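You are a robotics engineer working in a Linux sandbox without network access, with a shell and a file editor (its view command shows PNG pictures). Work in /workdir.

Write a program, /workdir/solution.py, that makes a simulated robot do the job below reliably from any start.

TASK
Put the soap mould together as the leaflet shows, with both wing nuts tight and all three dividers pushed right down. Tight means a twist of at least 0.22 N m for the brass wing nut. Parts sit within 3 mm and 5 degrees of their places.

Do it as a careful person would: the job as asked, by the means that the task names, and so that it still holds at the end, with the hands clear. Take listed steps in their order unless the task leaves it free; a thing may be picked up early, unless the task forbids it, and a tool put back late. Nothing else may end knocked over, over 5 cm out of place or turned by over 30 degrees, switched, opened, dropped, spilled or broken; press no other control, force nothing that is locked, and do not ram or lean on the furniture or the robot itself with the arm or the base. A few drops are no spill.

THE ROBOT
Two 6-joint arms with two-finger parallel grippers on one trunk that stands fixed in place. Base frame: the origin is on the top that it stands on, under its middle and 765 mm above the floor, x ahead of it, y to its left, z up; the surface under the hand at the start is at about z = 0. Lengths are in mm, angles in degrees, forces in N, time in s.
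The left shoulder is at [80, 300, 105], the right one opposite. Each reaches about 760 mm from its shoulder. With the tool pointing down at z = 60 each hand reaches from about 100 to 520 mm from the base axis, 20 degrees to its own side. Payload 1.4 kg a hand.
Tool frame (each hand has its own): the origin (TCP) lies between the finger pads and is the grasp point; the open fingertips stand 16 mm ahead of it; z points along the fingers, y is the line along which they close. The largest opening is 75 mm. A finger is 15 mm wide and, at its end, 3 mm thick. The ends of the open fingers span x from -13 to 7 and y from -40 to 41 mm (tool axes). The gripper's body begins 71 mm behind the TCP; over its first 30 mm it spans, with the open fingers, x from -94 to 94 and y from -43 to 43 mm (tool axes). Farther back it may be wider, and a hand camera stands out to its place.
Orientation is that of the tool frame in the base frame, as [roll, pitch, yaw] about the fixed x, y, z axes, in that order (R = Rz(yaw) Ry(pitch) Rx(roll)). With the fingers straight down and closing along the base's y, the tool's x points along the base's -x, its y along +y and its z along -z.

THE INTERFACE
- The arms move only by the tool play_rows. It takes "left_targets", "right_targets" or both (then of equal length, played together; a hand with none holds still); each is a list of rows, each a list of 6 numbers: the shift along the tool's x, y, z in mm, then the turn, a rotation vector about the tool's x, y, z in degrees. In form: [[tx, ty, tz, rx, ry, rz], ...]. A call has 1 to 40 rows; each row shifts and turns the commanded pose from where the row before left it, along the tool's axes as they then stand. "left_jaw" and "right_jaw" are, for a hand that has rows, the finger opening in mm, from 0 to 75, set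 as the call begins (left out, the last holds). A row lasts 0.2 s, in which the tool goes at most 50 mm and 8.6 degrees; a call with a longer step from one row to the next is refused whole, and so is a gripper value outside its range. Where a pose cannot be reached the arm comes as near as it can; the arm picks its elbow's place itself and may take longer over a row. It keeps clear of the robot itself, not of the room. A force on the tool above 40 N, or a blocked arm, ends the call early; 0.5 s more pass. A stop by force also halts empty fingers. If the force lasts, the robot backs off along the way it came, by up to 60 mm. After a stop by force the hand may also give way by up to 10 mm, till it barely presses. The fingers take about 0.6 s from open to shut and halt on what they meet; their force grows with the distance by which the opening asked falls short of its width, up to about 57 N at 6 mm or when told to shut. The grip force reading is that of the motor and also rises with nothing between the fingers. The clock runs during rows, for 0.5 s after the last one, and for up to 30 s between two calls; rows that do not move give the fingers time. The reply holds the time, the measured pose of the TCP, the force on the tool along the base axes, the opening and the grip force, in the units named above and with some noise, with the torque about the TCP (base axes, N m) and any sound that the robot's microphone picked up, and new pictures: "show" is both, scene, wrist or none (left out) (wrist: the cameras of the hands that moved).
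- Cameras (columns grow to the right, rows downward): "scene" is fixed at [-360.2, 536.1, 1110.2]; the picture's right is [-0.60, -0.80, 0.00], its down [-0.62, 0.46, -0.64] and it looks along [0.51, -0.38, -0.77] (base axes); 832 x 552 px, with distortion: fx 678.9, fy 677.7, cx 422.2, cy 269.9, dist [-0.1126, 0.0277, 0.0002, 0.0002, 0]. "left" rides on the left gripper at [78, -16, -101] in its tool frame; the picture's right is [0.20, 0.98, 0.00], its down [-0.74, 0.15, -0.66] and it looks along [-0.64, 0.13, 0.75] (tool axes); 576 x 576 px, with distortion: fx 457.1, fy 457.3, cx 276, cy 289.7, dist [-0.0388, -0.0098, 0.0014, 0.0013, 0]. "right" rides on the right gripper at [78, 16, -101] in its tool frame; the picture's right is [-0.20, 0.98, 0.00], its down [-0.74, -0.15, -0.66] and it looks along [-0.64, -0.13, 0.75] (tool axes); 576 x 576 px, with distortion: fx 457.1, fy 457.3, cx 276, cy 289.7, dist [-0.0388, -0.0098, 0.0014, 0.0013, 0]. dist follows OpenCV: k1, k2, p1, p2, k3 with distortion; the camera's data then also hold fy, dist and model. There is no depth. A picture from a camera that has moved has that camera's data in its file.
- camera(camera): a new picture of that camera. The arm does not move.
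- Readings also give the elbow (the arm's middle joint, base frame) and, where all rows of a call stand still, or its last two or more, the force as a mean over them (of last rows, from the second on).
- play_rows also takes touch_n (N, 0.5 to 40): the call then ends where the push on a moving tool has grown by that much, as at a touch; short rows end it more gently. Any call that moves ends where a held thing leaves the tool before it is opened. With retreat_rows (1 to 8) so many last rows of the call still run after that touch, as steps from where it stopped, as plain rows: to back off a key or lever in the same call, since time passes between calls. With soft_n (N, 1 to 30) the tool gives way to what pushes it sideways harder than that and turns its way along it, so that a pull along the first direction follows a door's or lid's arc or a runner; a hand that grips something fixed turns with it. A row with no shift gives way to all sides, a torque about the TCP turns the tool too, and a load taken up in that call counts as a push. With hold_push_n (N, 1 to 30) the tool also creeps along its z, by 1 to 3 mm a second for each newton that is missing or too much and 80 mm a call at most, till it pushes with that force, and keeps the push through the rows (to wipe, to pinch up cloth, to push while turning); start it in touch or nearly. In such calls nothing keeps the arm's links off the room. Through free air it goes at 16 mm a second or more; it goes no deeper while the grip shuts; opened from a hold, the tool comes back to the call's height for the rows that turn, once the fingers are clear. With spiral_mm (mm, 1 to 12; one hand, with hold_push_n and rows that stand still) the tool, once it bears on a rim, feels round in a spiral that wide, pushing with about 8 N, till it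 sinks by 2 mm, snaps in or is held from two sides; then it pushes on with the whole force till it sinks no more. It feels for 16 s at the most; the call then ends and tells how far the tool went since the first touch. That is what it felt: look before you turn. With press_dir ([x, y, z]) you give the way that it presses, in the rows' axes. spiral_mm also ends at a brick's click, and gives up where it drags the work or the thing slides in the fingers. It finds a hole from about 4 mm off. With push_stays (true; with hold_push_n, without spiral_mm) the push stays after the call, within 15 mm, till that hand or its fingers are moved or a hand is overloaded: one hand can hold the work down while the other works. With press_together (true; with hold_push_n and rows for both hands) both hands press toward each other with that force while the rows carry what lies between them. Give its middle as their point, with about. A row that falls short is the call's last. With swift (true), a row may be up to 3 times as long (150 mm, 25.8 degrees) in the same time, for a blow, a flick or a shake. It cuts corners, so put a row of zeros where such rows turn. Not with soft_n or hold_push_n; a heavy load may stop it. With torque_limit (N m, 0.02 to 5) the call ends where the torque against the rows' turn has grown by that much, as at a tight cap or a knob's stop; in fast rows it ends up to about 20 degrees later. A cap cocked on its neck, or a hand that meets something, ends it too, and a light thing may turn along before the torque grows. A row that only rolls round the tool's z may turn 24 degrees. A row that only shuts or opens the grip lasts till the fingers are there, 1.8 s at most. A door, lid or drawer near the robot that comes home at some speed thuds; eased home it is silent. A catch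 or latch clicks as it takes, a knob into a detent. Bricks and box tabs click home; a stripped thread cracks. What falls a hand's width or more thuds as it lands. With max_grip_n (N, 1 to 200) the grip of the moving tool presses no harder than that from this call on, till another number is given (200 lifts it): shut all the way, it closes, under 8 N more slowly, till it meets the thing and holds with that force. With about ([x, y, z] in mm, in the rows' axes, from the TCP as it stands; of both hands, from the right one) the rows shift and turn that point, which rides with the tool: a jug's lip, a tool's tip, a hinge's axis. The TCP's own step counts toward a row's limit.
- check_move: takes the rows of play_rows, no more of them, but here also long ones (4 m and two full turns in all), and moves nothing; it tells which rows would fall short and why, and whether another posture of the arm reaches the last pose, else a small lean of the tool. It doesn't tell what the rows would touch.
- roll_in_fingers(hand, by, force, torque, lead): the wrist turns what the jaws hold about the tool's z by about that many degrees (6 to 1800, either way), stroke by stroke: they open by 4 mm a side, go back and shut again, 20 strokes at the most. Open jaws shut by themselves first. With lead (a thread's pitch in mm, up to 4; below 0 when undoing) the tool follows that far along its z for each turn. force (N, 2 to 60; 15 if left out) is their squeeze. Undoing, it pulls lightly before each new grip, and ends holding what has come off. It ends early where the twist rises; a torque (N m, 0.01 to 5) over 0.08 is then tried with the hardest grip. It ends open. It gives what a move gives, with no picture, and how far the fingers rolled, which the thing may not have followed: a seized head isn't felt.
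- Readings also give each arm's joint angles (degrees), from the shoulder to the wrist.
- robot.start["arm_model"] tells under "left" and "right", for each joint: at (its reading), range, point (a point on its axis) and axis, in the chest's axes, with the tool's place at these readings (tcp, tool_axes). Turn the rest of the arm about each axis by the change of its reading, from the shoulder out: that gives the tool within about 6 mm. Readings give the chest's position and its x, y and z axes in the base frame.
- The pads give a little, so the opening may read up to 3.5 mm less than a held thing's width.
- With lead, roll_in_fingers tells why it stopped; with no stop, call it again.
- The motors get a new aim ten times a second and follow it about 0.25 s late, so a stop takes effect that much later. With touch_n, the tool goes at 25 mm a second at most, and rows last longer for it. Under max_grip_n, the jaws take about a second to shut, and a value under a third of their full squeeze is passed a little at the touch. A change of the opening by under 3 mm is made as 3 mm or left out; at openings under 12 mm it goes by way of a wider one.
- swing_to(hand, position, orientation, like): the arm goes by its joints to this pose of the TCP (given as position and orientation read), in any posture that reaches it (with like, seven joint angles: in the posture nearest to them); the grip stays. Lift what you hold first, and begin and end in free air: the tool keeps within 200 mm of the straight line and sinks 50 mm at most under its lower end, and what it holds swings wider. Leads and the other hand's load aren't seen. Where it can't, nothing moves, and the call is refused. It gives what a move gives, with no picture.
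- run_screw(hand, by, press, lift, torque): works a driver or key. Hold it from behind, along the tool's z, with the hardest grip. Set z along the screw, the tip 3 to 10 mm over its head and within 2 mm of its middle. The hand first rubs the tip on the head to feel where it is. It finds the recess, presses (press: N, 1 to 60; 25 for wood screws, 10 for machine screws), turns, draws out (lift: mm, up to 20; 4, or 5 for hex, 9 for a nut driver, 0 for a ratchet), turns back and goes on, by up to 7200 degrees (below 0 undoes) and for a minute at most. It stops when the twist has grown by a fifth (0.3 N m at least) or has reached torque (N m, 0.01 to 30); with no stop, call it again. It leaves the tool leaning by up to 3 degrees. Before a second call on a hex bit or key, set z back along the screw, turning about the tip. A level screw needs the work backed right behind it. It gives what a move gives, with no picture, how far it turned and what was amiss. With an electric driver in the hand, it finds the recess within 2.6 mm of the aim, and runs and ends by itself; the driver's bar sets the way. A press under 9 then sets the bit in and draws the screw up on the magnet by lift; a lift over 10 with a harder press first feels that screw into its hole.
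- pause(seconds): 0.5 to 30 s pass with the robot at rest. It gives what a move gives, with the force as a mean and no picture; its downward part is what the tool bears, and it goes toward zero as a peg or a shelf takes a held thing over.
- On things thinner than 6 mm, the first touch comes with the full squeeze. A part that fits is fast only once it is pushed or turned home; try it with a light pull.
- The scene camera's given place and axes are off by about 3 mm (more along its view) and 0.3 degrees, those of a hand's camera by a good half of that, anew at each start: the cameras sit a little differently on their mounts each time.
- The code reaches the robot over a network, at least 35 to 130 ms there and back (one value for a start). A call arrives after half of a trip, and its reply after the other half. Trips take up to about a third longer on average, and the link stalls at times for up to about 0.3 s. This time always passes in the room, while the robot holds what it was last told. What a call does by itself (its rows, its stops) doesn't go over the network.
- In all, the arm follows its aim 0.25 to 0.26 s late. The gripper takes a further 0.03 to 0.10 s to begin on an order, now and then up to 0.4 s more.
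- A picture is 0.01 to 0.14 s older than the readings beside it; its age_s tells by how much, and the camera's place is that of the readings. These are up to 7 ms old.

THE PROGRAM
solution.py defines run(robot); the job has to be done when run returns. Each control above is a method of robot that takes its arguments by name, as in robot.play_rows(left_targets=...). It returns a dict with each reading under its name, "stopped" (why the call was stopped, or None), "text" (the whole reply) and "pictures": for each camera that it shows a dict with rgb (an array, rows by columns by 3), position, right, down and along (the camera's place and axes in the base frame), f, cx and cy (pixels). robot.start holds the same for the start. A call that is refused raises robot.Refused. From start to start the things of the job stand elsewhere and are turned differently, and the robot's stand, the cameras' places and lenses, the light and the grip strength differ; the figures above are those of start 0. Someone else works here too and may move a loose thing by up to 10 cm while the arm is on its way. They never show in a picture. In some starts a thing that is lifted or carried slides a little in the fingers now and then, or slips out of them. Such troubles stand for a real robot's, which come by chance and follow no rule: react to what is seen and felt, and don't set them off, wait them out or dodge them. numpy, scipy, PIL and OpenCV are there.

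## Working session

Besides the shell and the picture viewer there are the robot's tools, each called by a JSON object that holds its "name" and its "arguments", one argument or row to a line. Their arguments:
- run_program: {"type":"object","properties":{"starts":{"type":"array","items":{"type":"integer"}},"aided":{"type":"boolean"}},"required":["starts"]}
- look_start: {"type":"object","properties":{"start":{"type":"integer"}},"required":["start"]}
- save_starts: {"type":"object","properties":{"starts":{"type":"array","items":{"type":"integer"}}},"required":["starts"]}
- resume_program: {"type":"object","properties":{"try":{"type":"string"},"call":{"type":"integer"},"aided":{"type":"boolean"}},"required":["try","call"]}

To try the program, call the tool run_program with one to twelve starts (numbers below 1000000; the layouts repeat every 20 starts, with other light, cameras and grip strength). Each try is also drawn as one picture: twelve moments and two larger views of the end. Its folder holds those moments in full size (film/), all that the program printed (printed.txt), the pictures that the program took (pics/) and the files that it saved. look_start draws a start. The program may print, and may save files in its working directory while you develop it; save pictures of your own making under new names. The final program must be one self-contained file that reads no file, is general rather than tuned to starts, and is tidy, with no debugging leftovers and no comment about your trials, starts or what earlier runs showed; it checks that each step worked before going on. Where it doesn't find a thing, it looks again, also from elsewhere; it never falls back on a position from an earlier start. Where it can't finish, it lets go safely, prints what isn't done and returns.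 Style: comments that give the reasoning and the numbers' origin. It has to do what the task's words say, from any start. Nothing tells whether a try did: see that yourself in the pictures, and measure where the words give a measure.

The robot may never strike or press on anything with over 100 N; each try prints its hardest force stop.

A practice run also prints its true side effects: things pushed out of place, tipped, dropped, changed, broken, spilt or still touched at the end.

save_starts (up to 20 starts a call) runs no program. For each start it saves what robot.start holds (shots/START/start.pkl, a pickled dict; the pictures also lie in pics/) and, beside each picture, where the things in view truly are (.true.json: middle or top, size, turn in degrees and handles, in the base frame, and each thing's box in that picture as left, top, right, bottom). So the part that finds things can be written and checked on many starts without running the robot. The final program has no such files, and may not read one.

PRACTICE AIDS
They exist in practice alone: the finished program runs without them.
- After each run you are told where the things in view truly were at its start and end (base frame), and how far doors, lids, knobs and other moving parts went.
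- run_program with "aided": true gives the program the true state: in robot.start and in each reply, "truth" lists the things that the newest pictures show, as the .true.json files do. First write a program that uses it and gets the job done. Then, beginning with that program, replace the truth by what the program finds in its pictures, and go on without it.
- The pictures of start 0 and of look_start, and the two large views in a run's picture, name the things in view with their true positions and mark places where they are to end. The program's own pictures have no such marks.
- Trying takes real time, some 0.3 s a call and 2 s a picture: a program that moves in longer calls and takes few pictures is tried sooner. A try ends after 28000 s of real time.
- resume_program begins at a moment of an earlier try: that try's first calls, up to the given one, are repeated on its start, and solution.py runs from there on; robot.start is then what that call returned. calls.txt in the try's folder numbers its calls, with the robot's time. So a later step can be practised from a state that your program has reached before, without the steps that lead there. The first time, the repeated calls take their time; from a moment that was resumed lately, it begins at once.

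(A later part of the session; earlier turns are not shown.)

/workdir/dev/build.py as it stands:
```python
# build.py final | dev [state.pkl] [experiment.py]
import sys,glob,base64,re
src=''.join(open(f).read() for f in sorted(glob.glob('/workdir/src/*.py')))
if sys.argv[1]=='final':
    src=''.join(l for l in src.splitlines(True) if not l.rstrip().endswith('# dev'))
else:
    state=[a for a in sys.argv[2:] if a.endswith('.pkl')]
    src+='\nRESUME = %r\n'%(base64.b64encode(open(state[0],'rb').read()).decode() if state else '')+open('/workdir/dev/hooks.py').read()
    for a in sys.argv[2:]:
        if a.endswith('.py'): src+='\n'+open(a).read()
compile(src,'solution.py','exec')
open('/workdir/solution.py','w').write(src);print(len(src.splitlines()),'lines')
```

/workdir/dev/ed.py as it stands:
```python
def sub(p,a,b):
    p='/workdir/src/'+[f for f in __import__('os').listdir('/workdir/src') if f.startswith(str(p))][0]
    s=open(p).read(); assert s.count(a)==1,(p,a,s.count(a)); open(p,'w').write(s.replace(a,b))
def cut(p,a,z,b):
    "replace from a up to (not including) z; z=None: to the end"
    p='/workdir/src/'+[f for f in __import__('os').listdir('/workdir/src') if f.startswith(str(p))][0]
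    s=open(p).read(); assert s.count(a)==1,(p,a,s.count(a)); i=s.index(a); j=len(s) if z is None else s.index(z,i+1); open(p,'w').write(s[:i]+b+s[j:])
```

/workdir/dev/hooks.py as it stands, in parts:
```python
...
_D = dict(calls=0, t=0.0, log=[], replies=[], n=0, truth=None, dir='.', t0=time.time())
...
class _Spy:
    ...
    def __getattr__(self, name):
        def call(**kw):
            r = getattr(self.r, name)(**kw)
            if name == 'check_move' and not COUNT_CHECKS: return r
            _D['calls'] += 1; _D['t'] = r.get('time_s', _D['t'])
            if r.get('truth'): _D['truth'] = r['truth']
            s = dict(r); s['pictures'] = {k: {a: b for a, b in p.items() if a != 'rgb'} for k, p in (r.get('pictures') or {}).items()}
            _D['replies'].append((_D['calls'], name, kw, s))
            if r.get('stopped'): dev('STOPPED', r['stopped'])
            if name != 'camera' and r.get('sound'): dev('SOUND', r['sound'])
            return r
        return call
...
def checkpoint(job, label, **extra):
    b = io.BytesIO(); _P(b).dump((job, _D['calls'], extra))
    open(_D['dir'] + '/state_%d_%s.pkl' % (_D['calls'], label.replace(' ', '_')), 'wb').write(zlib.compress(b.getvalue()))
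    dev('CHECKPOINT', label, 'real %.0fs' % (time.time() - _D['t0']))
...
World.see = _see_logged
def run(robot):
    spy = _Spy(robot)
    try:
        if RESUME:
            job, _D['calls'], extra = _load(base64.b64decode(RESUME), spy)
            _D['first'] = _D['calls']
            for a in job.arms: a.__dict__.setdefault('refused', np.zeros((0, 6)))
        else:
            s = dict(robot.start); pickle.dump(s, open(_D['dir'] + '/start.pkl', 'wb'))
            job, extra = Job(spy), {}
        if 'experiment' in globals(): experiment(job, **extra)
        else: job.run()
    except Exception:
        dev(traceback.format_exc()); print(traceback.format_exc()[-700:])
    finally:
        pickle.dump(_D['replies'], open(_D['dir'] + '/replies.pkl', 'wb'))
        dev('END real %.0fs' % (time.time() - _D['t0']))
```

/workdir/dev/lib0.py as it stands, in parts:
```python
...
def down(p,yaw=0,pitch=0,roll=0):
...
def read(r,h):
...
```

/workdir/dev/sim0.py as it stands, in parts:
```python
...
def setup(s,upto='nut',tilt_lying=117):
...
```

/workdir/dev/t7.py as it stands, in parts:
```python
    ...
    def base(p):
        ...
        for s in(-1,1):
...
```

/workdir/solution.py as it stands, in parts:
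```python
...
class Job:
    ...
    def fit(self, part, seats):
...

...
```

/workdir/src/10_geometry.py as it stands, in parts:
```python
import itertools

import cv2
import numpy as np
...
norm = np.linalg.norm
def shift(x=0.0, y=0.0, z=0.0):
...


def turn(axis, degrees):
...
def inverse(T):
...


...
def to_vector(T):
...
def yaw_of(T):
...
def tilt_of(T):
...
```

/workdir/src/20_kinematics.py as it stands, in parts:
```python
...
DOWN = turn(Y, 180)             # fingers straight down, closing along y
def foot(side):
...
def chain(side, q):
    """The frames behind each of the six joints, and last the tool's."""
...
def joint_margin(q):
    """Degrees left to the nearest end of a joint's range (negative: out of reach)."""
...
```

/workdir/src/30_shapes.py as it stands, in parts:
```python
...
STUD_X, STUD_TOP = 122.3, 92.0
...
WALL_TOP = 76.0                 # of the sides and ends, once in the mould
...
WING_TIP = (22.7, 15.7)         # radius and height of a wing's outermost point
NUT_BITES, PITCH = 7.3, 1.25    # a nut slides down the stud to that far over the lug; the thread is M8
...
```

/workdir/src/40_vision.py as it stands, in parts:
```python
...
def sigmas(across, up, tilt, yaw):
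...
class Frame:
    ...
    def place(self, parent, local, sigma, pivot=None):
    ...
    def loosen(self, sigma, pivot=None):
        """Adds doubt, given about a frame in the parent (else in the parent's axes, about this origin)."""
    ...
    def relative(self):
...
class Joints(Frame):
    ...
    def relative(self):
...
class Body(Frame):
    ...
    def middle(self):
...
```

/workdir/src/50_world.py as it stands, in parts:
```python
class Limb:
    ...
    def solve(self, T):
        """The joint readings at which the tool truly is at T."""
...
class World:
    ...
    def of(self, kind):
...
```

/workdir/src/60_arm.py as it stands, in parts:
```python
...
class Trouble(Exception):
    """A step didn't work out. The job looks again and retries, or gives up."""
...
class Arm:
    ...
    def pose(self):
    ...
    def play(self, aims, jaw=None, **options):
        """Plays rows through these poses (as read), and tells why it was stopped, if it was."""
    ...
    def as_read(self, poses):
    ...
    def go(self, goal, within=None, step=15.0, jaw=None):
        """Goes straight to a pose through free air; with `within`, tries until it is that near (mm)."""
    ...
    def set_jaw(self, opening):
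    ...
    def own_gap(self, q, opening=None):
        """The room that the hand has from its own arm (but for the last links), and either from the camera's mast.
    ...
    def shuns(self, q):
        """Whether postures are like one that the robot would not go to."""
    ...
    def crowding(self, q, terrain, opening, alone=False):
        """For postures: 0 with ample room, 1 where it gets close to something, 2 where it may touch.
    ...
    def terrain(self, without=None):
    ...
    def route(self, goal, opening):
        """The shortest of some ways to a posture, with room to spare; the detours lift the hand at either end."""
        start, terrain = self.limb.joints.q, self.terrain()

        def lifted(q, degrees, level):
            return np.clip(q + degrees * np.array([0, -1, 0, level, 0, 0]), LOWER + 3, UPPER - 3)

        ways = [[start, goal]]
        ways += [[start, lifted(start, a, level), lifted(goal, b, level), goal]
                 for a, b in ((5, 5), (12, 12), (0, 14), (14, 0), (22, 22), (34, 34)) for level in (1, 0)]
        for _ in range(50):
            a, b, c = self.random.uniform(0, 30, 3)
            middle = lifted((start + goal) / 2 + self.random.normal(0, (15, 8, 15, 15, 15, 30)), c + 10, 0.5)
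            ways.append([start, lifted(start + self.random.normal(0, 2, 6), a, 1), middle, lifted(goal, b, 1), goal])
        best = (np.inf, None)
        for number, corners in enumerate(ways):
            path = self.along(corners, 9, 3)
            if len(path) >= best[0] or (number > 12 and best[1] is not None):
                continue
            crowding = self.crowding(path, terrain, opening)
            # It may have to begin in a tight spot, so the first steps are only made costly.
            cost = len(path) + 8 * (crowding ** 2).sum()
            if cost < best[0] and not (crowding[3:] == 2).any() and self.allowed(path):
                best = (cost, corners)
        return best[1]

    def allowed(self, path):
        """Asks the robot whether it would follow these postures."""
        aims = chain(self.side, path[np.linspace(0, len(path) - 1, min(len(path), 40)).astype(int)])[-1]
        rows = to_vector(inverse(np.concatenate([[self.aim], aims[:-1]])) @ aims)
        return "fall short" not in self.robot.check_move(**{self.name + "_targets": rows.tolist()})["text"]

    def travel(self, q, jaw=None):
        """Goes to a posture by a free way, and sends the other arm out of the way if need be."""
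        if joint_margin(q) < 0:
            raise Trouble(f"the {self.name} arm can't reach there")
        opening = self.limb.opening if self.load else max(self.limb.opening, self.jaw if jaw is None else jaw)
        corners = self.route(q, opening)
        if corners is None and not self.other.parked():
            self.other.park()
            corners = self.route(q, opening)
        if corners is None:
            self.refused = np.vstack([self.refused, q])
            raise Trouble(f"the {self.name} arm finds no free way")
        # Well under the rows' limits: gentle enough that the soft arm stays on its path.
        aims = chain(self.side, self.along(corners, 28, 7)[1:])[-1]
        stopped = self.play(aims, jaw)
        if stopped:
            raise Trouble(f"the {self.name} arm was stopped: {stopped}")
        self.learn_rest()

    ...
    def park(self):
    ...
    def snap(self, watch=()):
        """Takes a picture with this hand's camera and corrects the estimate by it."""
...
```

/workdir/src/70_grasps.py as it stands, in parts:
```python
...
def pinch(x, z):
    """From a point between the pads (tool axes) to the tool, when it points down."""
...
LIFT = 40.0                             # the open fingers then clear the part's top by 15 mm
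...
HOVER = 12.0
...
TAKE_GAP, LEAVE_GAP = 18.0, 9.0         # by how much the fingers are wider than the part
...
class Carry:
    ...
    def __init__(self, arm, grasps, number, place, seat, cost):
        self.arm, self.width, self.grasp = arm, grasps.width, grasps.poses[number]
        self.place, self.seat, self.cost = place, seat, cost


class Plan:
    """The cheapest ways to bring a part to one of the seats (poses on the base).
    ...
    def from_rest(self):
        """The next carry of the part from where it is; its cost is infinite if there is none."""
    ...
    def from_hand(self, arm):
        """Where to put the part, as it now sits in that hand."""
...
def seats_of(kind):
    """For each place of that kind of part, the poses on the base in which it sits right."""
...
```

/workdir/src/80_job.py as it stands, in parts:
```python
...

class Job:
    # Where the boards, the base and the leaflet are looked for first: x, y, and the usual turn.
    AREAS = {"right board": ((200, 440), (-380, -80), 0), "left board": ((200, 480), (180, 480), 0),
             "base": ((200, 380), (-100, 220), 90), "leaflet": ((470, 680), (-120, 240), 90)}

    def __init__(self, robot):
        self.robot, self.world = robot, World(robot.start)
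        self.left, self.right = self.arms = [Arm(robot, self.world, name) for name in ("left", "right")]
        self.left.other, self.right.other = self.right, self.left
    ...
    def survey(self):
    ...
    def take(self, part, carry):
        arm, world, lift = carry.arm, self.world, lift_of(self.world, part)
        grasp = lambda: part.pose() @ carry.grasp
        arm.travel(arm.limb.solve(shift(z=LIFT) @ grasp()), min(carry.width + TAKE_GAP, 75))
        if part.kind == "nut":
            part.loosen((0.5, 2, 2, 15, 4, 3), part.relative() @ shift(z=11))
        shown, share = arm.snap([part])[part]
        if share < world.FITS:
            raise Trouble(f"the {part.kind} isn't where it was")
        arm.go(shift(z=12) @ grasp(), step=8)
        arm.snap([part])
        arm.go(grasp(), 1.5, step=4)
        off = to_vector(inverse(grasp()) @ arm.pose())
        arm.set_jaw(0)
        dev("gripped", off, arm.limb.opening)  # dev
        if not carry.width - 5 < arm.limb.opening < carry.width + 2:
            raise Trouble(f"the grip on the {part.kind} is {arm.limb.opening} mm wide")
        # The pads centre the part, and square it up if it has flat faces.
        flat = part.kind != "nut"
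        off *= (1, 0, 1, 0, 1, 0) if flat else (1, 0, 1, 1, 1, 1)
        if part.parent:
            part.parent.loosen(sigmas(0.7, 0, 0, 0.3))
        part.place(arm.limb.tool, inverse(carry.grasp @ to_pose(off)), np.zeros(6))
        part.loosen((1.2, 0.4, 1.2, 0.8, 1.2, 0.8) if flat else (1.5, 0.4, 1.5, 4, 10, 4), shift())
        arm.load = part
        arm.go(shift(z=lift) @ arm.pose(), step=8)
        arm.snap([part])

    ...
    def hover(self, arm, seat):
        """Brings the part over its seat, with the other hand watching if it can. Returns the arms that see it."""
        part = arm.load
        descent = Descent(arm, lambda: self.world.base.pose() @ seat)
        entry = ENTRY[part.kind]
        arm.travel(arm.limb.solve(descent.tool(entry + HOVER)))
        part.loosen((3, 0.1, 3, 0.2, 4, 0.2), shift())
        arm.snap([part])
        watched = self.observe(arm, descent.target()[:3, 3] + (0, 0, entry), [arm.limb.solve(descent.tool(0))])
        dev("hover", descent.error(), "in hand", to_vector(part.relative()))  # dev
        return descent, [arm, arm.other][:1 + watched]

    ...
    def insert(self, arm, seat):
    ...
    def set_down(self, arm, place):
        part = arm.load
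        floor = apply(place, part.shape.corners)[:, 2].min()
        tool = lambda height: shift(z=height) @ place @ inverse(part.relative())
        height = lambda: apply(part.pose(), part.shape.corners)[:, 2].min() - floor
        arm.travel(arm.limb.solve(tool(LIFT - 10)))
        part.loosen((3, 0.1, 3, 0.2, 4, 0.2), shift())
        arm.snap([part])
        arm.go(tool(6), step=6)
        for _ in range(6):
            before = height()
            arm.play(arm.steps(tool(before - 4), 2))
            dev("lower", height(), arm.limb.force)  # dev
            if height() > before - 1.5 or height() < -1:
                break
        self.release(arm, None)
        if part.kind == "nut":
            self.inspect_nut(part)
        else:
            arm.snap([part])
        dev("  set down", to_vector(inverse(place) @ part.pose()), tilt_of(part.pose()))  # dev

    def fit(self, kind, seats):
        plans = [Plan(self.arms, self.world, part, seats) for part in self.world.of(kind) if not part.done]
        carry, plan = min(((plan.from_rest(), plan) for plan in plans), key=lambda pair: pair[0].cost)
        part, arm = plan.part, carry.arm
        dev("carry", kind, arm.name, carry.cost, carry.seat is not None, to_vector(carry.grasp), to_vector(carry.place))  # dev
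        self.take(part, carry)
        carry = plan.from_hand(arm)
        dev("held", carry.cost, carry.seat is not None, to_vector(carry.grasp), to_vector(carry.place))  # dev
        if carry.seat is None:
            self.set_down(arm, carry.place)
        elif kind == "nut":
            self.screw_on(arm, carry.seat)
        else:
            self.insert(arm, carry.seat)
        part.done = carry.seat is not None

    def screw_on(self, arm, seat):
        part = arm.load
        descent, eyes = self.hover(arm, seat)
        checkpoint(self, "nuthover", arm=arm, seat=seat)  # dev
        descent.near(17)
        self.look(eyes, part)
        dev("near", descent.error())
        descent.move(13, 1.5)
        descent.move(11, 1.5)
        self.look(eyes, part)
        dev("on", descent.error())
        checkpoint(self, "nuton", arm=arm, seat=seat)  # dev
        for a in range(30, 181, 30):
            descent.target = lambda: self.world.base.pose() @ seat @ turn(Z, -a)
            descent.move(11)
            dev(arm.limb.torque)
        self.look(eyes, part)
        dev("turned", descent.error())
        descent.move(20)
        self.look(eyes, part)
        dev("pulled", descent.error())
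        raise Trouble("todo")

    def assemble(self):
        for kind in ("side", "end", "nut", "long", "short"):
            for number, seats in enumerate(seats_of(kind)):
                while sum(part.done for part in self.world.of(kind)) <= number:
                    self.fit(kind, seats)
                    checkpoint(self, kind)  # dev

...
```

```bash
cd /workdir && python3 - <<'E'
exec(open('dev/ed.py').read())
cut(60,'    def allowed(self, path):','        opening = self.limb.opening if self.load','''    def short_rows(self, path):
        """Asks the robot about the way through these postures: the numbers of the rows that it wouldn't follow."""
        aims = chain(self.side, path[np.linspace(0, len(path) - 1, min(len(path), 40)).astype(int)])[-1]
        rows = to_vector(inverse(np.concatenate([[self.aim], aims[:-1]])) @ aims)
        text = self.robot.check_move(**{self.name + "_targets": rows.tolist()})["text"]
        return [int(n) for n in re.findall(r"\\d+", text.partition("fall short")[2].partition("(")[0])]

    def require(self, q):
        """Makes sure that the arm can take a posture at all."""
        if joint_margin(q) < 0:
            raise Trouble(f"the {self.name} arm can't reach there")
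        if self.own_gap(q) < 60 and 6 in self.short_rows(np.linspace(self.limb.joints.q, q, 7)[1:]):
            self.refused = np.vstack([self.refused, q])
            raise Trouble(f"the {self.name} arm would come too near the robot")

    def travel(self, q, jaw=None):
        """Goes to a posture by a free way, and sends the other arm out of the way if need be."""
        self.require(q)
''')
sub(60,'and self.allowed(path):','and not self.short_rows(path):')
sub(10,'import itertools\n','import itertools\nimport re\n')
sub(70,'''        self.arm, self.width, self.grasp = arm, grasps.width, grasps.poses[number]''','''        self.arm, self.width, self.slack, self.grasp = arm, grasps.width, grasps.slack, grasps.poses[number]''')
sub(80,'''        arm.travel(arm.limb.solve(shift(z=LIFT) @ grasp()), min(carry.width + TAKE_GAP, 75))''','''        arm.require(arm.limb.solve(grasp()))
        arm.travel(arm.limb.solve(shift(z=LIFT) @ grasp()), min(carry.width + TAKE_GAP, 75))''')
sub(80,'if not carry.width - 5 < arm.limb.opening < carry.width + 2:','if abs(arm.limb.opening + 1.2 - carry.width) > 2.4 + carry.slack:')
sub(80,'''        arm.travel(arm.limb.solve(descent.tool(entry + HOVER)))''','''        arm.require(arm.limb.solve(descent.tool(0)))
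        arm.travel(arm.limb.solve(descent.tool(entry + HOVER)))''')
sub(80,'''        arm.travel(arm.limb.solve(tool(LIFT - 10)))''','''        arm.require(arm.limb.solve(tool(0)))
        arm.travel(arm.limb.solve(tool(LIFT - 10)))''')
sub(80,'''        elif kind == "nut":
            self.screw_on(arm, carry.seat)
        else:
            self.insert(arm, carry.seat)
''','''        else:
            self.insert(arm, carry.seat)
            if kind == "nut":
                Screwing(self.arms, self.world, part).run()
''')
cut(80,'    def screw_on(self, arm, seat):','    def assemble','')
sub(80,'class Job:','''class Screwing:
    """Screws down a nut that sits on its stud: half a turn by the wing tips, let go, swing back, and so on."""

    TWIST = 0.3
    OPEN = 66.0         # the fingers pass the wings by 10 mm

    def __init__(self, arms, world, nut):
        self.world, self.nut = world, nut
        self.arm = min(arms, key=lambda arm: norm(foot(arm.side)[:3, 3] - nut.middle()))
        self.stud = shift(np.copysign(STUD_X, nut.relative()[0, 3]), 0, WALL_TOP)
        self.rise = 0.0     # what the arm needs on top of a height to come to it
        self.yaws = self.choose_arc()

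    def state(self):
        """The nut's turn, and its height over the lug."""
        T = inverse(self.stud) @ self.nut.relative()
        return yaw_of(T), np.clip(T[2, 3], 0, NUT_BITES)

    def tool(self, yaw, height):
        return self.world.base.pose() @ self.stud @ shift(z=height) @ turn(Z, yaw) @ self.grasp

    def reached(self, yaw):
        """The turn (near that one) and the height at which the hand is."""
        T = inverse(self.tool(yaw, 0) @ inverse(self.grasp)) @ self.arm.pose() @ inverse(self.grasp)
        return yaw + yaw_of(T), T[2, 3]

    def choose_arc(self):
        """Picks the hand's lean, and 195 degrees of turn, that leave the joints and the robot's body most room."""
        arm, yaws, best = self.arm, np.arange(0, 560, 5.0), (-np.inf,)
        for lean in (0, -7, 7, -14, 14, -21, 21):
            # With the wing tips 10 mm ahead of the TCP, the fingertips stay 6 mm or more over the lug.
            self.grasp = shift(z=WING_TIP[1]) @ turn(X, lean) @ turn(Z, 90) @ pinch(-1, 10)
            q = arm.limb.solve(self.tool(yaws, NUT_BITES))
            room = np.minimum(joint_margin(q), np.nan_to_num(arm.own_gap(q, self.OPEN)) / 4) - 20 * arm.shuns(q)
            room = np.lib.stride_tricks.sliding_window_view(room, 40).min(1)
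            first = np.argmax(room)
            best = max(best, (min(room[first], 12) - abs(lean) / 7, self.grasp, yaws[first:first + 40]), key=lambda b: b[0])
        dev("arc", best[0], tilt_of(best[1] @ DOWN), best[2][0])  # dev
        self.grasp = best[1]
        return best[2]

    def arc(self, start, end, height, rate):
        yaws = np.linspace(start, end, int(abs(end - start) / rate) + 2)[1:]
        return list(self.arm.as_read(self.tool(yaws, height + self.rise)))

    def come_down(self):
        """Lowers the open hand round the nut, at the turn where the arm reaches highest."""
        arm = self.arm
        q = arm.limb.solve(self.tool(self.yaws, LIFT))
        best = np.argmax(np.minimum(joint_margin(q), np.nan_to_num(arm.own_gap(q)) / 4).clip(max=10) + self.yaws / 200)
        arm.travel(q[best], self.OPEN)
        arm.snap([self.nut])
        arm.go(self.tool(self.yaws[best], self.state()[1]), step=6)
        return self.yaws[best]

    def run(self):
        arm, nut, end = self.arm, self.nut, self.yaws[0]
        here = entry = self.come_down()
        for stroke in range(24):
            yaw, height = self.state()
            start = end + 12 + (yaw - end - 12) % 180
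            arm.play([arm.aim] * 3 + self.arc(here, start, height, 15), self.OPEN, swift=True)
            self.rise += 0.7 * (height - self.reached(start)[1])
            if stroke % 3 == 2:
                self.world.base.loosen(sigmas(1, 0, 0, 0.3))
                arm.snap([nut])
            dev("  back", self.reached(start), self.state(), self.rise)  # dev
            arm.set_jaw(0)
            if abs(arm.limb.opening + 1 - 2 * WING_TIP[0]) > 2.5:
                raise Trouble("the fingers miss the nut's wings")
            stopped = arm.play(self.arc(start, end, height - 2, 8.2 if height > 1.5 else 4.6), torque_limit=self.TWIST)
            here = self.reached((start + end) / 2)[0]
            dev("  stroke", stroke, start - here, self.reached(here)[1], arm.limb.opening, arm.limb.force, 100 * arm.limb.torque)  # dev
            height -= PITCH * (start - here) / 360
            nut.place(self.world.base, self.stud @ shift(z=height) @ turn(Z, here), sigmas(0.4, 0.5, 0.5, 2))
            if stopped:
                break
        probe(self, here, height)  # dev
        arm.play([arm.aim] * 3 + self.arc(here, entry, height + 2, 15), self.OPEN, swift=True)
        arm.go(self.tool(entry, LIFT), step=8)


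class Job:''')
E
cat >> dev/hooks.py <<'E'
def _true(name):
    return [x for x in _D['truth'] or [] if x['name'].endswith(name)]
def probe(s, here, height): pass
E
cat > dev/x5.py <<'E'
def probe(s, here, height):
    arm = s.arm
    def tr(): return [(x['centre'], x['yaw']) for x in _true('base') + [n for n in _true('nut') if n['centre'][2] > 60]]
    dev('probe', tr())
    a = here
    for i in range(30):
        a -= 2
        arm.play(s.arc(a + 1, a, max(height, 0) - 2, 3) + s.arc(a, a, max(height, 0) - 2, 3) * 2)
        dev('step', a - here, s.reached(a)[0] - here, arm.limb.force, arm.limb.torque * 100, tr(), [k for k in _D['replies'][-1][3] if 'ound' in k or 'heard' in k])
        if abs(arm.limb.torque[2]) > 1.3: break
def experiment(job, arm, seat):
    nut = arm.load
    job.insert(arm, seat @ shift(z=NUT_BITES))
    Screwing(job.arms, job.world, nut).run()
E
cat > /tmp/q.py <<'E'
exec(open('/workdir/dev/sim0.py').read())
def dev(*a): print('%.0f/%.0f'%a[1:3],end=' ')
rs=np.random.default_rng(0)
for s in range(20):
    w,arms=setup(s,'long');print(s,end=': ')
    for t in range(4):
        for a in arms: w.estimate.mean[a.limb.joints.slots][:6]=rs.normal(0,2.2,6)
        for n in w.of('nut'): Screwing(arms,w,n)
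    print()
E
python3 /tmp/q.py; python3 dev/build.py dev runs/012_start0/state_304_nuthover.pkl dev/x5.py
```

```text
0: 11/0 12/0 11/0 12/0 11/0 12/0 11/0 12/0 
1: 11/0 12/0 7/7 12/0 10/7 12/0 10/7 12/0 
2: 9/7 12/0 11/0 12/0 10/7 12/0 11/0 12/0 
3: 12/0 12/0 12/0 11/0 12/0 12/0 12/0 12/0 
4: 11/0 12/0 11/0 11/0 11/0 12/0 11/0 11/0 
5: 12/0 11/0 12/0 11/0 12/0 11/0 12/0 11/0 
6: 11/0 11/0 11/0 5/0 10/7 11/0 11/0 11/0 
7: 9/7 12/0 11/0 12/0 11/0 12/0 8/7 12/0 
8: 10/7 12/0 11/0 12/0 11/0 12/0 10/7 12/0 
9: 11/0 12/0 11/0 12/0 11/0 12/0 10/0 12/0 
10: 10/7 12/0 10/7 12/0 10/7 12/0 9/7 12/0 
11: 11/0 12/0 11/0 12/0 10/7 12/0 9/7 12/0 
12: 9/7 12/0 8/7 12/0 10/7 12/0 10/7 12/0 
13: 7/7 10/0 10/7 11/0 10/7 11/0 7/7 10/0 
14: 8/7 12/0 10/0 12/0 10/7 12/0 10/0 12/0 
15: 9/7 12/0 11/0 12/0 7/7 12/0 10/7 12/0 
16: 11/0 12/0 10/7 12/0 11/0 12/0 10/7 12/0 
17: 11/0 12/0 11/0 12/0 11/0 12/0 9/7 12/0 
18: 8/7 12/0 11/0 12/0 10/7 12/0 11/0 11/0 
19: 9/7 12/0 11/0 12/0 10/7 12/0 11/0 12/0 
2021 lines
```

{"name": "resume_program", "arguments": {
  "try": "012_start0",
  "call": 304,
  "aided": true
}}

```text
start 0: the program ran to its end; ended at 708 s after 98 calls; force stops 0; side effects: mould nut is still touched; picture: runs/015_start0/film.png
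truly, at the start (base frame, mm): soap mould base middle [294.0, 11.0, 46.0], turned -87.0 degrees; soap mould side middle [306.0, 361.0, 38.0], turned 3.0 degrees; soap mould end middle [375.0, -204.0, 36.0], turned -87.0 degrees; short soap divider middle [282.0, -349.0, 42.0], turned 3.0 degrees; soap mould side middle [310.0, 292.0, 38.0], turned 3.0 degrees; soap mould end middle [378.0, -274.0, 36.0], turned -87.0 degrees; short soap divider middle [407.0, -342.0, 42.0], turned 3.0 degrees; long soap divider middle [313.0, 222.0, 42.0], turned 3.0 degrees; brass wing nut middle [224.0, -171.0, 16.0], turned 41.0 degrees; brass wing nut middle [235.0, -241.0, 17.0], turned -167.0 degrees; right soap mould parts board middle [338.0, -268.0, 12.0], turned -87.0 degrees; left soap mould parts board middle [309.0, 292.0, 12.0], turned -87.0 degrees; soap mould leaflet middle [564.0, 24.0, 133.0], turned -86.0 degrees
truly, at the end (base frame, mm): soap mould base middle [296.0, 10.0, 46.0], turned -86.0 degrees; soap mould side middle [245.0, 6.0, 47.0], turned -86.0 degrees; soap mould end middle [289.0, 122.0, 49.0], turned 94.0 degrees; short soap divider middle [282.0, -349.0, 42.0], turned 3.0 degrees; soap mould side middle [347.0, 12.0, 47.0], turned -86.0 degrees; soap mould end middle [303.0, -103.0, 48.0], turned -86.0 degrees; short soap divider middle [406.0, -342.0, 42.0], turned 3.0 degrees; long soap divider middle [313.0, 222.0, 42.0], turned 3.0 degrees; brass wing nut middle [223.0, -171.0, 16.0], turned 41.0 degrees; brass wing nut middle [304.0, -112.0, 87.0], turned 44.0 degrees; right soap mould parts board middle [337.0, -268.0, 12.0], turned -87.0 degrees; soap mould leaflet middle [564.0, 24.0, 133.0], turned -86.0 degrees; left soap mould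 parts board middle [309.0, 292.0, 12.0], turned -87.0 degrees
c(here, entry, height + 2, 15), self.OPEN, swift=True)
    ~~~~~~~~^^^^^^^^^^^^^^^^^^^^^^^^^^^^^^^^^^^^^^^^^^^^^^^^^^^^^^^^^^^^^^^^^^^^^^^^^^^^^^
  File "solution.py", line 1133, in play
    reply = self.call("play_rows", **{self.name + "_targets": rows.tolist()}, **options)
  File "solution.py", line 1120, in call
    reply = getattr(self.robot, control)(**arguments)
  File "solution.py", line 1942, in call
    r = getattr(self.r, name)(**kw)
           ~~~~~~~~~~~~^^
Refused: row 4 steps farther than a row can; nothing moved
```

```bash
cd /workdir; grep -v " see " runs/015_start0/log.txt | cut -c1-170
```

```text
312 508s hover [0.2 -1.0 20.6 1.0 0.1 -0.0] in hand [3.3 0.1 21.1 123.0 -122.4 -9.5]
312 508s CHECKPOINT hover real 671s
313 509s    move 15.70 [-1.0 1.8 15.6 0.4 0.3 0.2] [-0.1 -0.8 1.8] [0.0 0.0 0.0 0.0 0.0 0.0]
314 510s    move 12.20 [-0.3 1.2 11.1 0.3 0.1 0.2] [2.2 1.7 2.0] [0.8 -1.4 0.0 -0.4 -0.3 -0.1]
315 512s    move 0.70 [0.0 -0.6 1.0 -0.0 -0.1 0.2] [0.7 1.3 4.1] [1.0 -2.1 0.0 -0.5 -0.3 -0.3]
316 513s    move -6 [-0.0 -1.0 -0.2 0.2 -0.6 0.1] [1.7 1.7 18.4] [1.0 -2.1 0.0 -0.5 -0.3 -0.3]
318 513s down? [0.1 0.8 0.9 0.8 -0.5 0.2]
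323 518s seated [-0.1 1.1 0.9 1.2 -0.1 0.2] 0
323 518s arc 10.76 0.00 100.00
329 524s   back (280.91 7.99) (-79.80 7.30) -0.48
331 531s   stroke 0 178.55 6.90 44.40 [0.3 -0.9 7.3] [8.0 -52.0 6.0]
332 535s   back (281.77 5.49) (101.65 6.68) 0.35
334 541s   stroke 1 180.50 4.82 44.40 [3.7 2.6 1.3] [-3.0 -5.0 10.0]
336 545s   back (281.24 5.57) (100.29 6.78) 0.34
338 553s   stroke 2 180.33 5.02 44.40 [3.5 1.8 2.7] [-12.0 -11.0 8.0]
339 557s   back (280.84 5.07) (100.81 5.43) 0.59
341 564s   stroke 3 179.90 4.86 44.40 [4.5 2.0 4.4] [-7.0 10.0 7.0]
342 568s   back (281.03 4.93) (100.91 4.80) 0.50
344 575s   stroke 4 180.12 4.44 44.40 [4.3 0.1 3.8] [11.0 -4.0 8.0]
346 579s   back (280.94 3.70) (100.39 4.75) 0.82
348 586s   stroke 5 179.59 3.02 44.40 [1.8 1.8 2.7] [10.0 -45.0 9.0]
349 590s   back (281.44 4.34) (101.20 3.55) 0.27
351 597s   stroke 6 179.97 3.71 44.40 [2.4 0.1 7.9] [7.0 -16.0 10.0]
352 601s   back (281.45 1.95) (101.23 2.93) 0.95
354 608s   stroke 7 180.03 1.74 44.40 [2.7 1.3 1.6] [10.0 -26.0 11.0]
356 612s   back (280.60 2.83) (100.70 2.87) 0.58
358 619s   stroke 8 179.44 1.89 44.40 [1.7 0.1 4.2] [21.0 -63.0 6.0]
359 623s   back (281.80 2.98) (101.76 1.68) -0.33
361 630s   stroke 9 180.78 1.29 44.40 [0.6 0.6 4.8] [-13.0 -6.0 8.0]
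362 634s   back (281.00 1.03) (100.98 1.05) -0.32
364 644s   stroke 10 180.02 -0.01 44.40 [4.8 1.6 6.6] [-17.0 17.0 7.0]
366 648s   back (281.07 -0.78) (100.18 0.95) 0.52
368 659s   stroke 11 179.97 -1.70 44.40 [6.4 1.8 4.6] [-29.0 64.0 8.0]
369 663s   back (281.06 0.42) (100.99 0.00) 0.23
371 672s STOPPED stopped in row 23 (right hand): the torque grew by the amount asked; the commanded pose is now the measured one
371 672s   stroke 12 97.08 -0.47 44.40 [-0.4 -0.6 0.5] [-15.0 7.0 -2.0]
371 672s probe [([296.0, 10.0, 46.0], -86.0), ([304.0, -112.0, 87.0], 96.0)]
372 673s step -2.00 -0.81 [1.6 1.9 4.1] [2.0 -3.0 19.0] [([296.0, 10.0, 46.0], -86.0), ([304.0, -112.0, 87.0], 96.0)] []
373 674s step -4.00 -2.32 [2.5 1.9 4.1] [3.0 -11.0 20.0] [([296.0, 10.0, 46.0], -86.0), ([304.0, -112.0, 87.0], 94.0)] []
374 675s step -6.00 -3.92 [0.5 1.1 2.6] [-16.0 -1.0 28.0] [([296.0, 10.0, 46.0], -86.0), ([304.0, -112.0, 87.0], 93.0)] []
375 676s step -8.00 -5.81 [-1.2 -0.9 0.7] [23.0 -8.0 26.0] [([296.0, 10.0, 46.0], -86.0), ([304.0, -112.0, 87.0], 91.0)] []
376 678s step -10.00 -8.11 [-1.3 0.0 1.4] [7.0 -12.0 28.0] [([296.0, 10.0, 46.0], -86.0), ([304.0, -112.0, 87.0], 89.0)] []
377 679s step -12.00 -9.91 [3.8 2.7 5.2] [8.0 -18.0 26.0] [([296.0, 10.0, 46.0], -86.0), ([304.0, -112.0, 87.0], 87.0)] []
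378 680s step -14.00 -11.71 [4.4 3.4 5.5] [5.0 -13.0 24.0] [([296.0, 10.0, 46.0], -86.0), ([304.0, -112.0, 87.0], 85.0)] []
379 681s step -16.00 -13.81 [4.8 3.5 5.7] [2.0 -16.0 30.0] [([296.0, 10.0, 46.0], -86.0), ([304.0, -112.0, 87.0], 83.0)] []
380 683s step -18.00 -15.71 [5.0 3.6 5.7] [9.0 -20.0 27.0] [([296.0, 10.0, 46.0], -86.0), ([304.0, -112.0, 87.0], 81.0)] []
381 684s step -20.00 -17.51 [4.9 3.3 5.5] [3.0 -19.0 30.0] [([296.0, 10.0, 46.0], -86.0), ([304.0, -112.0, 87.0], 79.0)] []
382 685s step -22.00 -19.81 [5.2 4.2 5.8] [-2.0 -13.0 33.0] [([296.0, 10.0, 46.0], -86.0), ([304.0, -112.0, 87.0], 77.0)] []
383 686s step -24.00 -21.61 [4.7 3.2 5.5] [4.0 -17.0 33.0] [([296.0, 10.0, 46.0], -86.0), ([304.0, -112.0, 87.0], 76.0)] []
384 687s step -26.00 -23.71 [4.7 3.1 5.3] [-10.0 7.0 32.0] [([296.0, 10.0, 46.0], -86.0), ([304.0, -112.0, 87.0], 74.0)] []
385 689s step -28.00 -25.41 [-1.3 -0.9 1.4] [-18.0 10.0 38.0] [([296.0, 10.0, 46.0], -86.0), ([304.0, -112.0, 87.0], 72.0)] []
386 690s step -30.00 -27.41 [4.4 2.7 5.1] [21.0 -21.0 29.0] [([296.0, 10.0, 46.0], -86.0), ([304.0, -112.0, 87.0], 70.0)] []
387 691s step -32.00 -29.31 [0.1 -1.2 4.2] [29.0 -20.0 34.0] [([296.0, 10.0, 46.0], -86.0), ([304.0, -112.0, 87.0], 68.0)] []
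388 692s step -34.00 -31.11 [3.1 1.2 4.7] [7.0 -13.0 35.0] [([296.0, 10.0, 46.0], -86.0), ([304.0, -112.0, 87.0], 67.0)] []
389 694s step -36.00 -33.01 [4.1 2.3 4.8] [23.0 -31.0 40.0] [([296.0, 10.0, 46.0], -86.0), ([304.0, -112.0, 87.0], 65.0)] []
390 695s step -38.00 -34.91 [2.4 1.1 3.5] [37.0 -17.0 36.0] [([296.0, 10.0, 46.0], -86.0), ([304.0, -112.0, 87.0], 63.0)] []
391 696s step -40.00 -36.51 [3.2 0.1 6.1] [48.0 -37.0 39.0] [([296.0, 10.0, 46.0], -86.0), ([304.0, -112.0, 87.0], 62.0)] []
392 697s step -42.00 -38.52 [-1.0 -1.7 0.6] [56.0 -29.0 39.0] [([296.0, 10.0, 46.0], -86.0), ([304.0, -112.0, 87.0], 60.0)] []
393 698s step -44.00 -40.71 [2.5 2.1 4.0] [29.0 -33.0 43.0] [([296.0, 10.0, 46.0], -86.0), ([304.0, -112.0, 87.0], 58.0)] []
394 700s step -46.00 -42.82 [2.3 -0.0 4.0] [53.0 -43.0 32.0] [([296.0, 10.0, 46.0], -86.0), ([304.0, -112.0, 87.0], 56.0)] []
395 701s step -48.00 -44.52 [-1.3 -2.1 1.2] [61.0 -39.0 38.0] [([296.0, 10.0, 46.0], -86.0), ([304.0, -112.0, 87.0], 55.0)] []
396 702s step -50.00 -46.61 [4.1 3.1 2.1] [33.0 -41.0 46.0] [([296.0, 10.0, 46.0], -86.0), ([304.0, -112.0, 87.0], 53.0)] []
397 703s step -52.00 -48.82 [2.6 0.5 3.4] [34.0 -27.0 41.0] [([296.0, 10.0, 46.0], -86.0), ([304.0, -112.0, 87.0], 51.0)] []
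398 704s step -54.00 -50.32 [2.5 -0.4 3.7] [55.0 -50.0 39.0] [([296.0, 10.0, 46.0], -86.0), ([304.0, -112.0, 87.0], 49.0)] []
399 706s step -56.00 -52.53 [0.7 -1.4 2.6] [57.0 -48.0 41.0] [([296.0, 10.0, 46.0], -86.0), ([304.0, -112.0, 87.0], 47.0)] []
400 707s step -58.00 -54.63 [3.1 -0.3 4.0] [49.0 -51.0 43.0] [([296.0, 10.0, 46.0], -86.0), ([304.0, -112.0, 87.0], 45.0)] []
401 708s step -60.00 -56.73 [2.3 0.6 3.7] [25.0 -41.0 43.0] [([296.0, 10.0, 46.0], -86.0), ([304.0, -112.0, 87.0], 44.0)] []
401 708s Traceback (most recent call last):
  File "solution.py", line 1997, in run
    if 'experiment' in globals(): experiment(job, **extra)
                                  ~~~~~~~~~~^^^^^^^^^^^^^^
  File "solution.py", line 2021, in experiment
    Screwing(job.arms, job.world, nut).run()
    ~~~~~~~~~~~~~~~~~~~~~~~~~~~~~~~~~~~~~~^^
  File "solution.py", line 1695, in run
    arm.play([arm.aim] * 3 + self.arc(here, entry, height + 2, 15), self.OPEN, swift=True)
    ~~~~~~~~^^^^^^^^^^^^^^^^^^^^^^^^^^^^^^^^^^^^^^^^^^^^^^^^^^^^^^^^^^^^^^^^^^^^^^^^^^^^^^
  File "solution.py", line 1133, in play
    reply = self.call("play_rows", **{self.name + "_targets": rows.tolist()}, **options)
  File "solution.py", line 1120, in call
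    reply = getattr(self.robot, control)(**arguments)
  File "solution.py", line 1942, in call
    r = getattr(self.r, name)(**kw)
           ~~~~~~~~~~~~^^
Refused: row 4 steps farther than a row can; nothing moved

401 708s END real 1205s
```

```bash
cd /workdir
python3 - <<'E'
exec(open('dev/ed.py').read())
cut(80,'''    def run(self):
        arm, nut, end''','class Job:','''    def swing(self, yaw, height):
        """Opens the hand and turns it round the nut; the still rows give the fingers time."""
        self.arm.play([self.arm.aim] * 4 + self.arc(self.here, yaw, height, 15), self.OPEN, swift=True)
        self.here = yaw

    def regrip(self, look):
        arm, (yaw, height) = self.arm, self.state()
        self.swing(self.yaws[0] + 12 + (yaw - self.yaws[0] - 12) % 180, height)
        self.rise += 0.6 * (height - self.reached(self.here)[1])
        if look:
            self.world.base.loosen(sigmas(1, 0, 0, 0.3))
            arm.snap([self.nut])
        arm.set_jaw(0)
        if abs(arm.limb.opening + 1 - 2 * WING_TIP[0]) > 2.5:
            raise Trouble("the fingers miss the nut's wings")

    def stroke(self, degrees, **options):
        """Turns the nut on, and returns whether the twist stopped that, and the twist that is read then."""
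        arm, (_, height), end = self.arm, self.state(), max(self.here - degrees, self.yaws[0])
        # Aiming 2 mm low presses with about 4 N: the thread catches, and the mould stays down.
        stopped = arm.play(self.arc(self.here, end, height - 2, 8.2) + self.arc(end, end, height - 2, 1) * 2, **options)
        yaw = self.reached((self.here + end) / 2)[0]
        height -= PITCH * (self.here - yaw) / 360
        dev("  stroke", self.here - yaw, self.reached(yaw)[1], height, arm.limb.opening, arm.limb.force, arm.limb.torque[2])  # dev
        self.nut.place(self.world.base, self.stud @ shift(z=height) @ turn(Z, yaw), sigmas(0.4, 0.5, 0.5, 2))
        self.here = yaw if stopped else end
        return stopped, arm.limb.torque[2]

    def run(self):
        entry = self.here = self.come_down()
        idle, twists = [], []
        # 12 half turns bring it down, and the thread may take two more to catch.
        for number in range(22):
            self.regrip(look=number % 3 == 2)
            if not twists:
                stopped, reading = self.stroke(200, torque_limit=self.TWIST)
                if stopped or (idle and reading > np.median(idle) + 0.15):
                    twists.append(self.TWIST / 2)
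                else:
                    idle.append(reading)
            # Once seated, the twist grows by about 0.004 N m a degree. The last turn is made in steps,
            # and measured against the readings while it ran freely, which are the joints' friction.
            while twists and self.here > self.yaws[0] + 1 and np.mean(twists[-3:]) < self.TWIST:
                reading = self.stroke(np.clip((self.TWIST - twists[-1]) / 0.008, 3, 40))[1]
                twists.append(reading - (np.median(idle) if idle else 0.1))
            if twists and np.mean(twists[-3:]) >= self.TWIST:
                break
        else:
            raise Trouble("the nut doesn't get tight")
        self.swing(entry, 2)
        self.arm.go(self.tool(entry, LIFT), step=8)
        self.arm.snap([self.nut])
        dev("tight", np.mean(twists[-3:]), self.state())  # dev


''')
sub(80,"    TWIST = 0.3\n","    TWIST = 0.33        # N m: half as much again as asked, for the readings scatter by 0.04\n")
cut(80,'    def fit(self, kind, seats):','def run(robot)','''    def fit(self, kind, number):
        """Makes one carry toward filling a seat."""
        world, seats = self.world, seats_of(kind)
        parts = [part for part in world.of(kind) if not part.done]
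        arm = next((arm for arm in self.arms if arm.load), None)
        options = []
        for part in [arm.load] if arm else parts:
            # A short divider can't be put down, but it can wait for the other hand in the other seat.
            for n in {number, 0} if kind == "short" and part.parent is not world.base else {number}:
                plan = Plan(self.arms, world, part, seats[n])
                carry = plan.from_hand(arm) if arm else plan.from_rest()
                options.append((carry.cost + Plan.HOP * (n != number), n, plan, carry))
        cost, n, plan, carry = min(options, key=lambda option: option[0])
        part = plan.part
        dev("carry", kind, carry.arm.name, cost, carry.seat is not None, to_vector(carry.grasp), to_vector(carry.place))  # dev
        if np.isfinite(cost) and not arm:
            self.take(part, carry)
            carry = plan.from_hand(carry.arm)
            dev("held", carry.cost, carry.seat is not None, to_vector(carry.grasp), to_vector(carry.place))  # dev
        if not np.isfinite(carry.cost):
            raise Trouble(f"no way to bring the {kind} to its place")
        if carry.seat is None:
            return self.set_down(carry.arm, carry.place)
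        self.insert(carry.arm, carry.seat)
        if kind == "nut":
            Screwing(self.arms, world, part).run()
        part.done = n == number

    def back_off(self):
        for arm in self.arms:
            if not arm.load:
                arm.set_jaw(min(arm.limb.opening + LEAVE_GAP, 75))
            if arm.crowding(arm.limb.joints.q, arm.terrain(), arm.limb.opening, alone=True):
                arm.go(shift(z=LIFT) @ arm.pose(), step=8)

    def assemble(self):
        for kind in ("side", "end", "nut", "long", "short"):
            for count, number in enumerate([1, 0] if kind == "short" else range(len(seats_of(kind)))):
                troubles = 0
                while sum(part.done for part in self.world.of(kind)) <= count:
                    try:
                        self.fit(kind, number)
                    except Trouble as trouble:
                        dev("TROUBLE", trouble)  # dev
                        troubles += 1
                        if troubles > 2:
                            raise
                        self.back_off()
                    checkpoint(self, kind)  # dev

    def run(self):
        if not self.world.base.known:
            self.survey()
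            checkpoint(self, "survey")  # dev
        self.assemble()
        for arm in self.arms:
            arm.park()


''')
s=open('dev/hooks.py').read()
s=s.replace("            if r.get('truth'): _D['truth'] = r['truth']\n","            if r.get('truth'): _watch(r); _D['truth'] = r['truth']\n")
s=s.replace("            if name != 'camera' and r.get('sound'): dev('SOUND', r['sound'])\n","""            if name == 'play_rows':
                for k in r:
                    if not k.startswith(('left', 'right', 'chest', 'stopped', 'text', 'time_s', 'truth', 'pictures')): dev('KEY', k, r[k])
""")
s=s.replace("def probe(s, here, height): pass\n","""def _watch(r):
    old = _D['truth'] or []
    for x in r['truth']:
        same = [o for o in old if o['name'] == x['name']]
        if not same or len(same) < sum(o['name'] == x['name'] for o in r['truth']): continue
        o = min(same, key=lambda o: norm(np.subtract(o['centre'], x['centre'])))
        hand = min(norm(np.subtract(x['centre'], r.get(h + '_position', (0, 0, 999)))) for h in ('left', 'right'))
        if norm(np.subtract(o['centre'], x['centre'])) > 4 and hand > 65: dev('MOVED', x['name'], o['centre'], o['yaw'], '->', x['centre'], x['yaw'], x['tilt'])
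""")
open('dev/hooks.py','w').write(s)
E
echo "Screwing.run = lambda self: None" > dev/noscrew.py
python3 dev/build.py dev dev/noscrew.py
(nohup sh -c 'for i in $(seq 1 40); do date; top -b -n1 | sed -n "7,11p"; sleep 60; done' > /tmp/top.txt 2>&1 &)
```

```text
2074 lines
```

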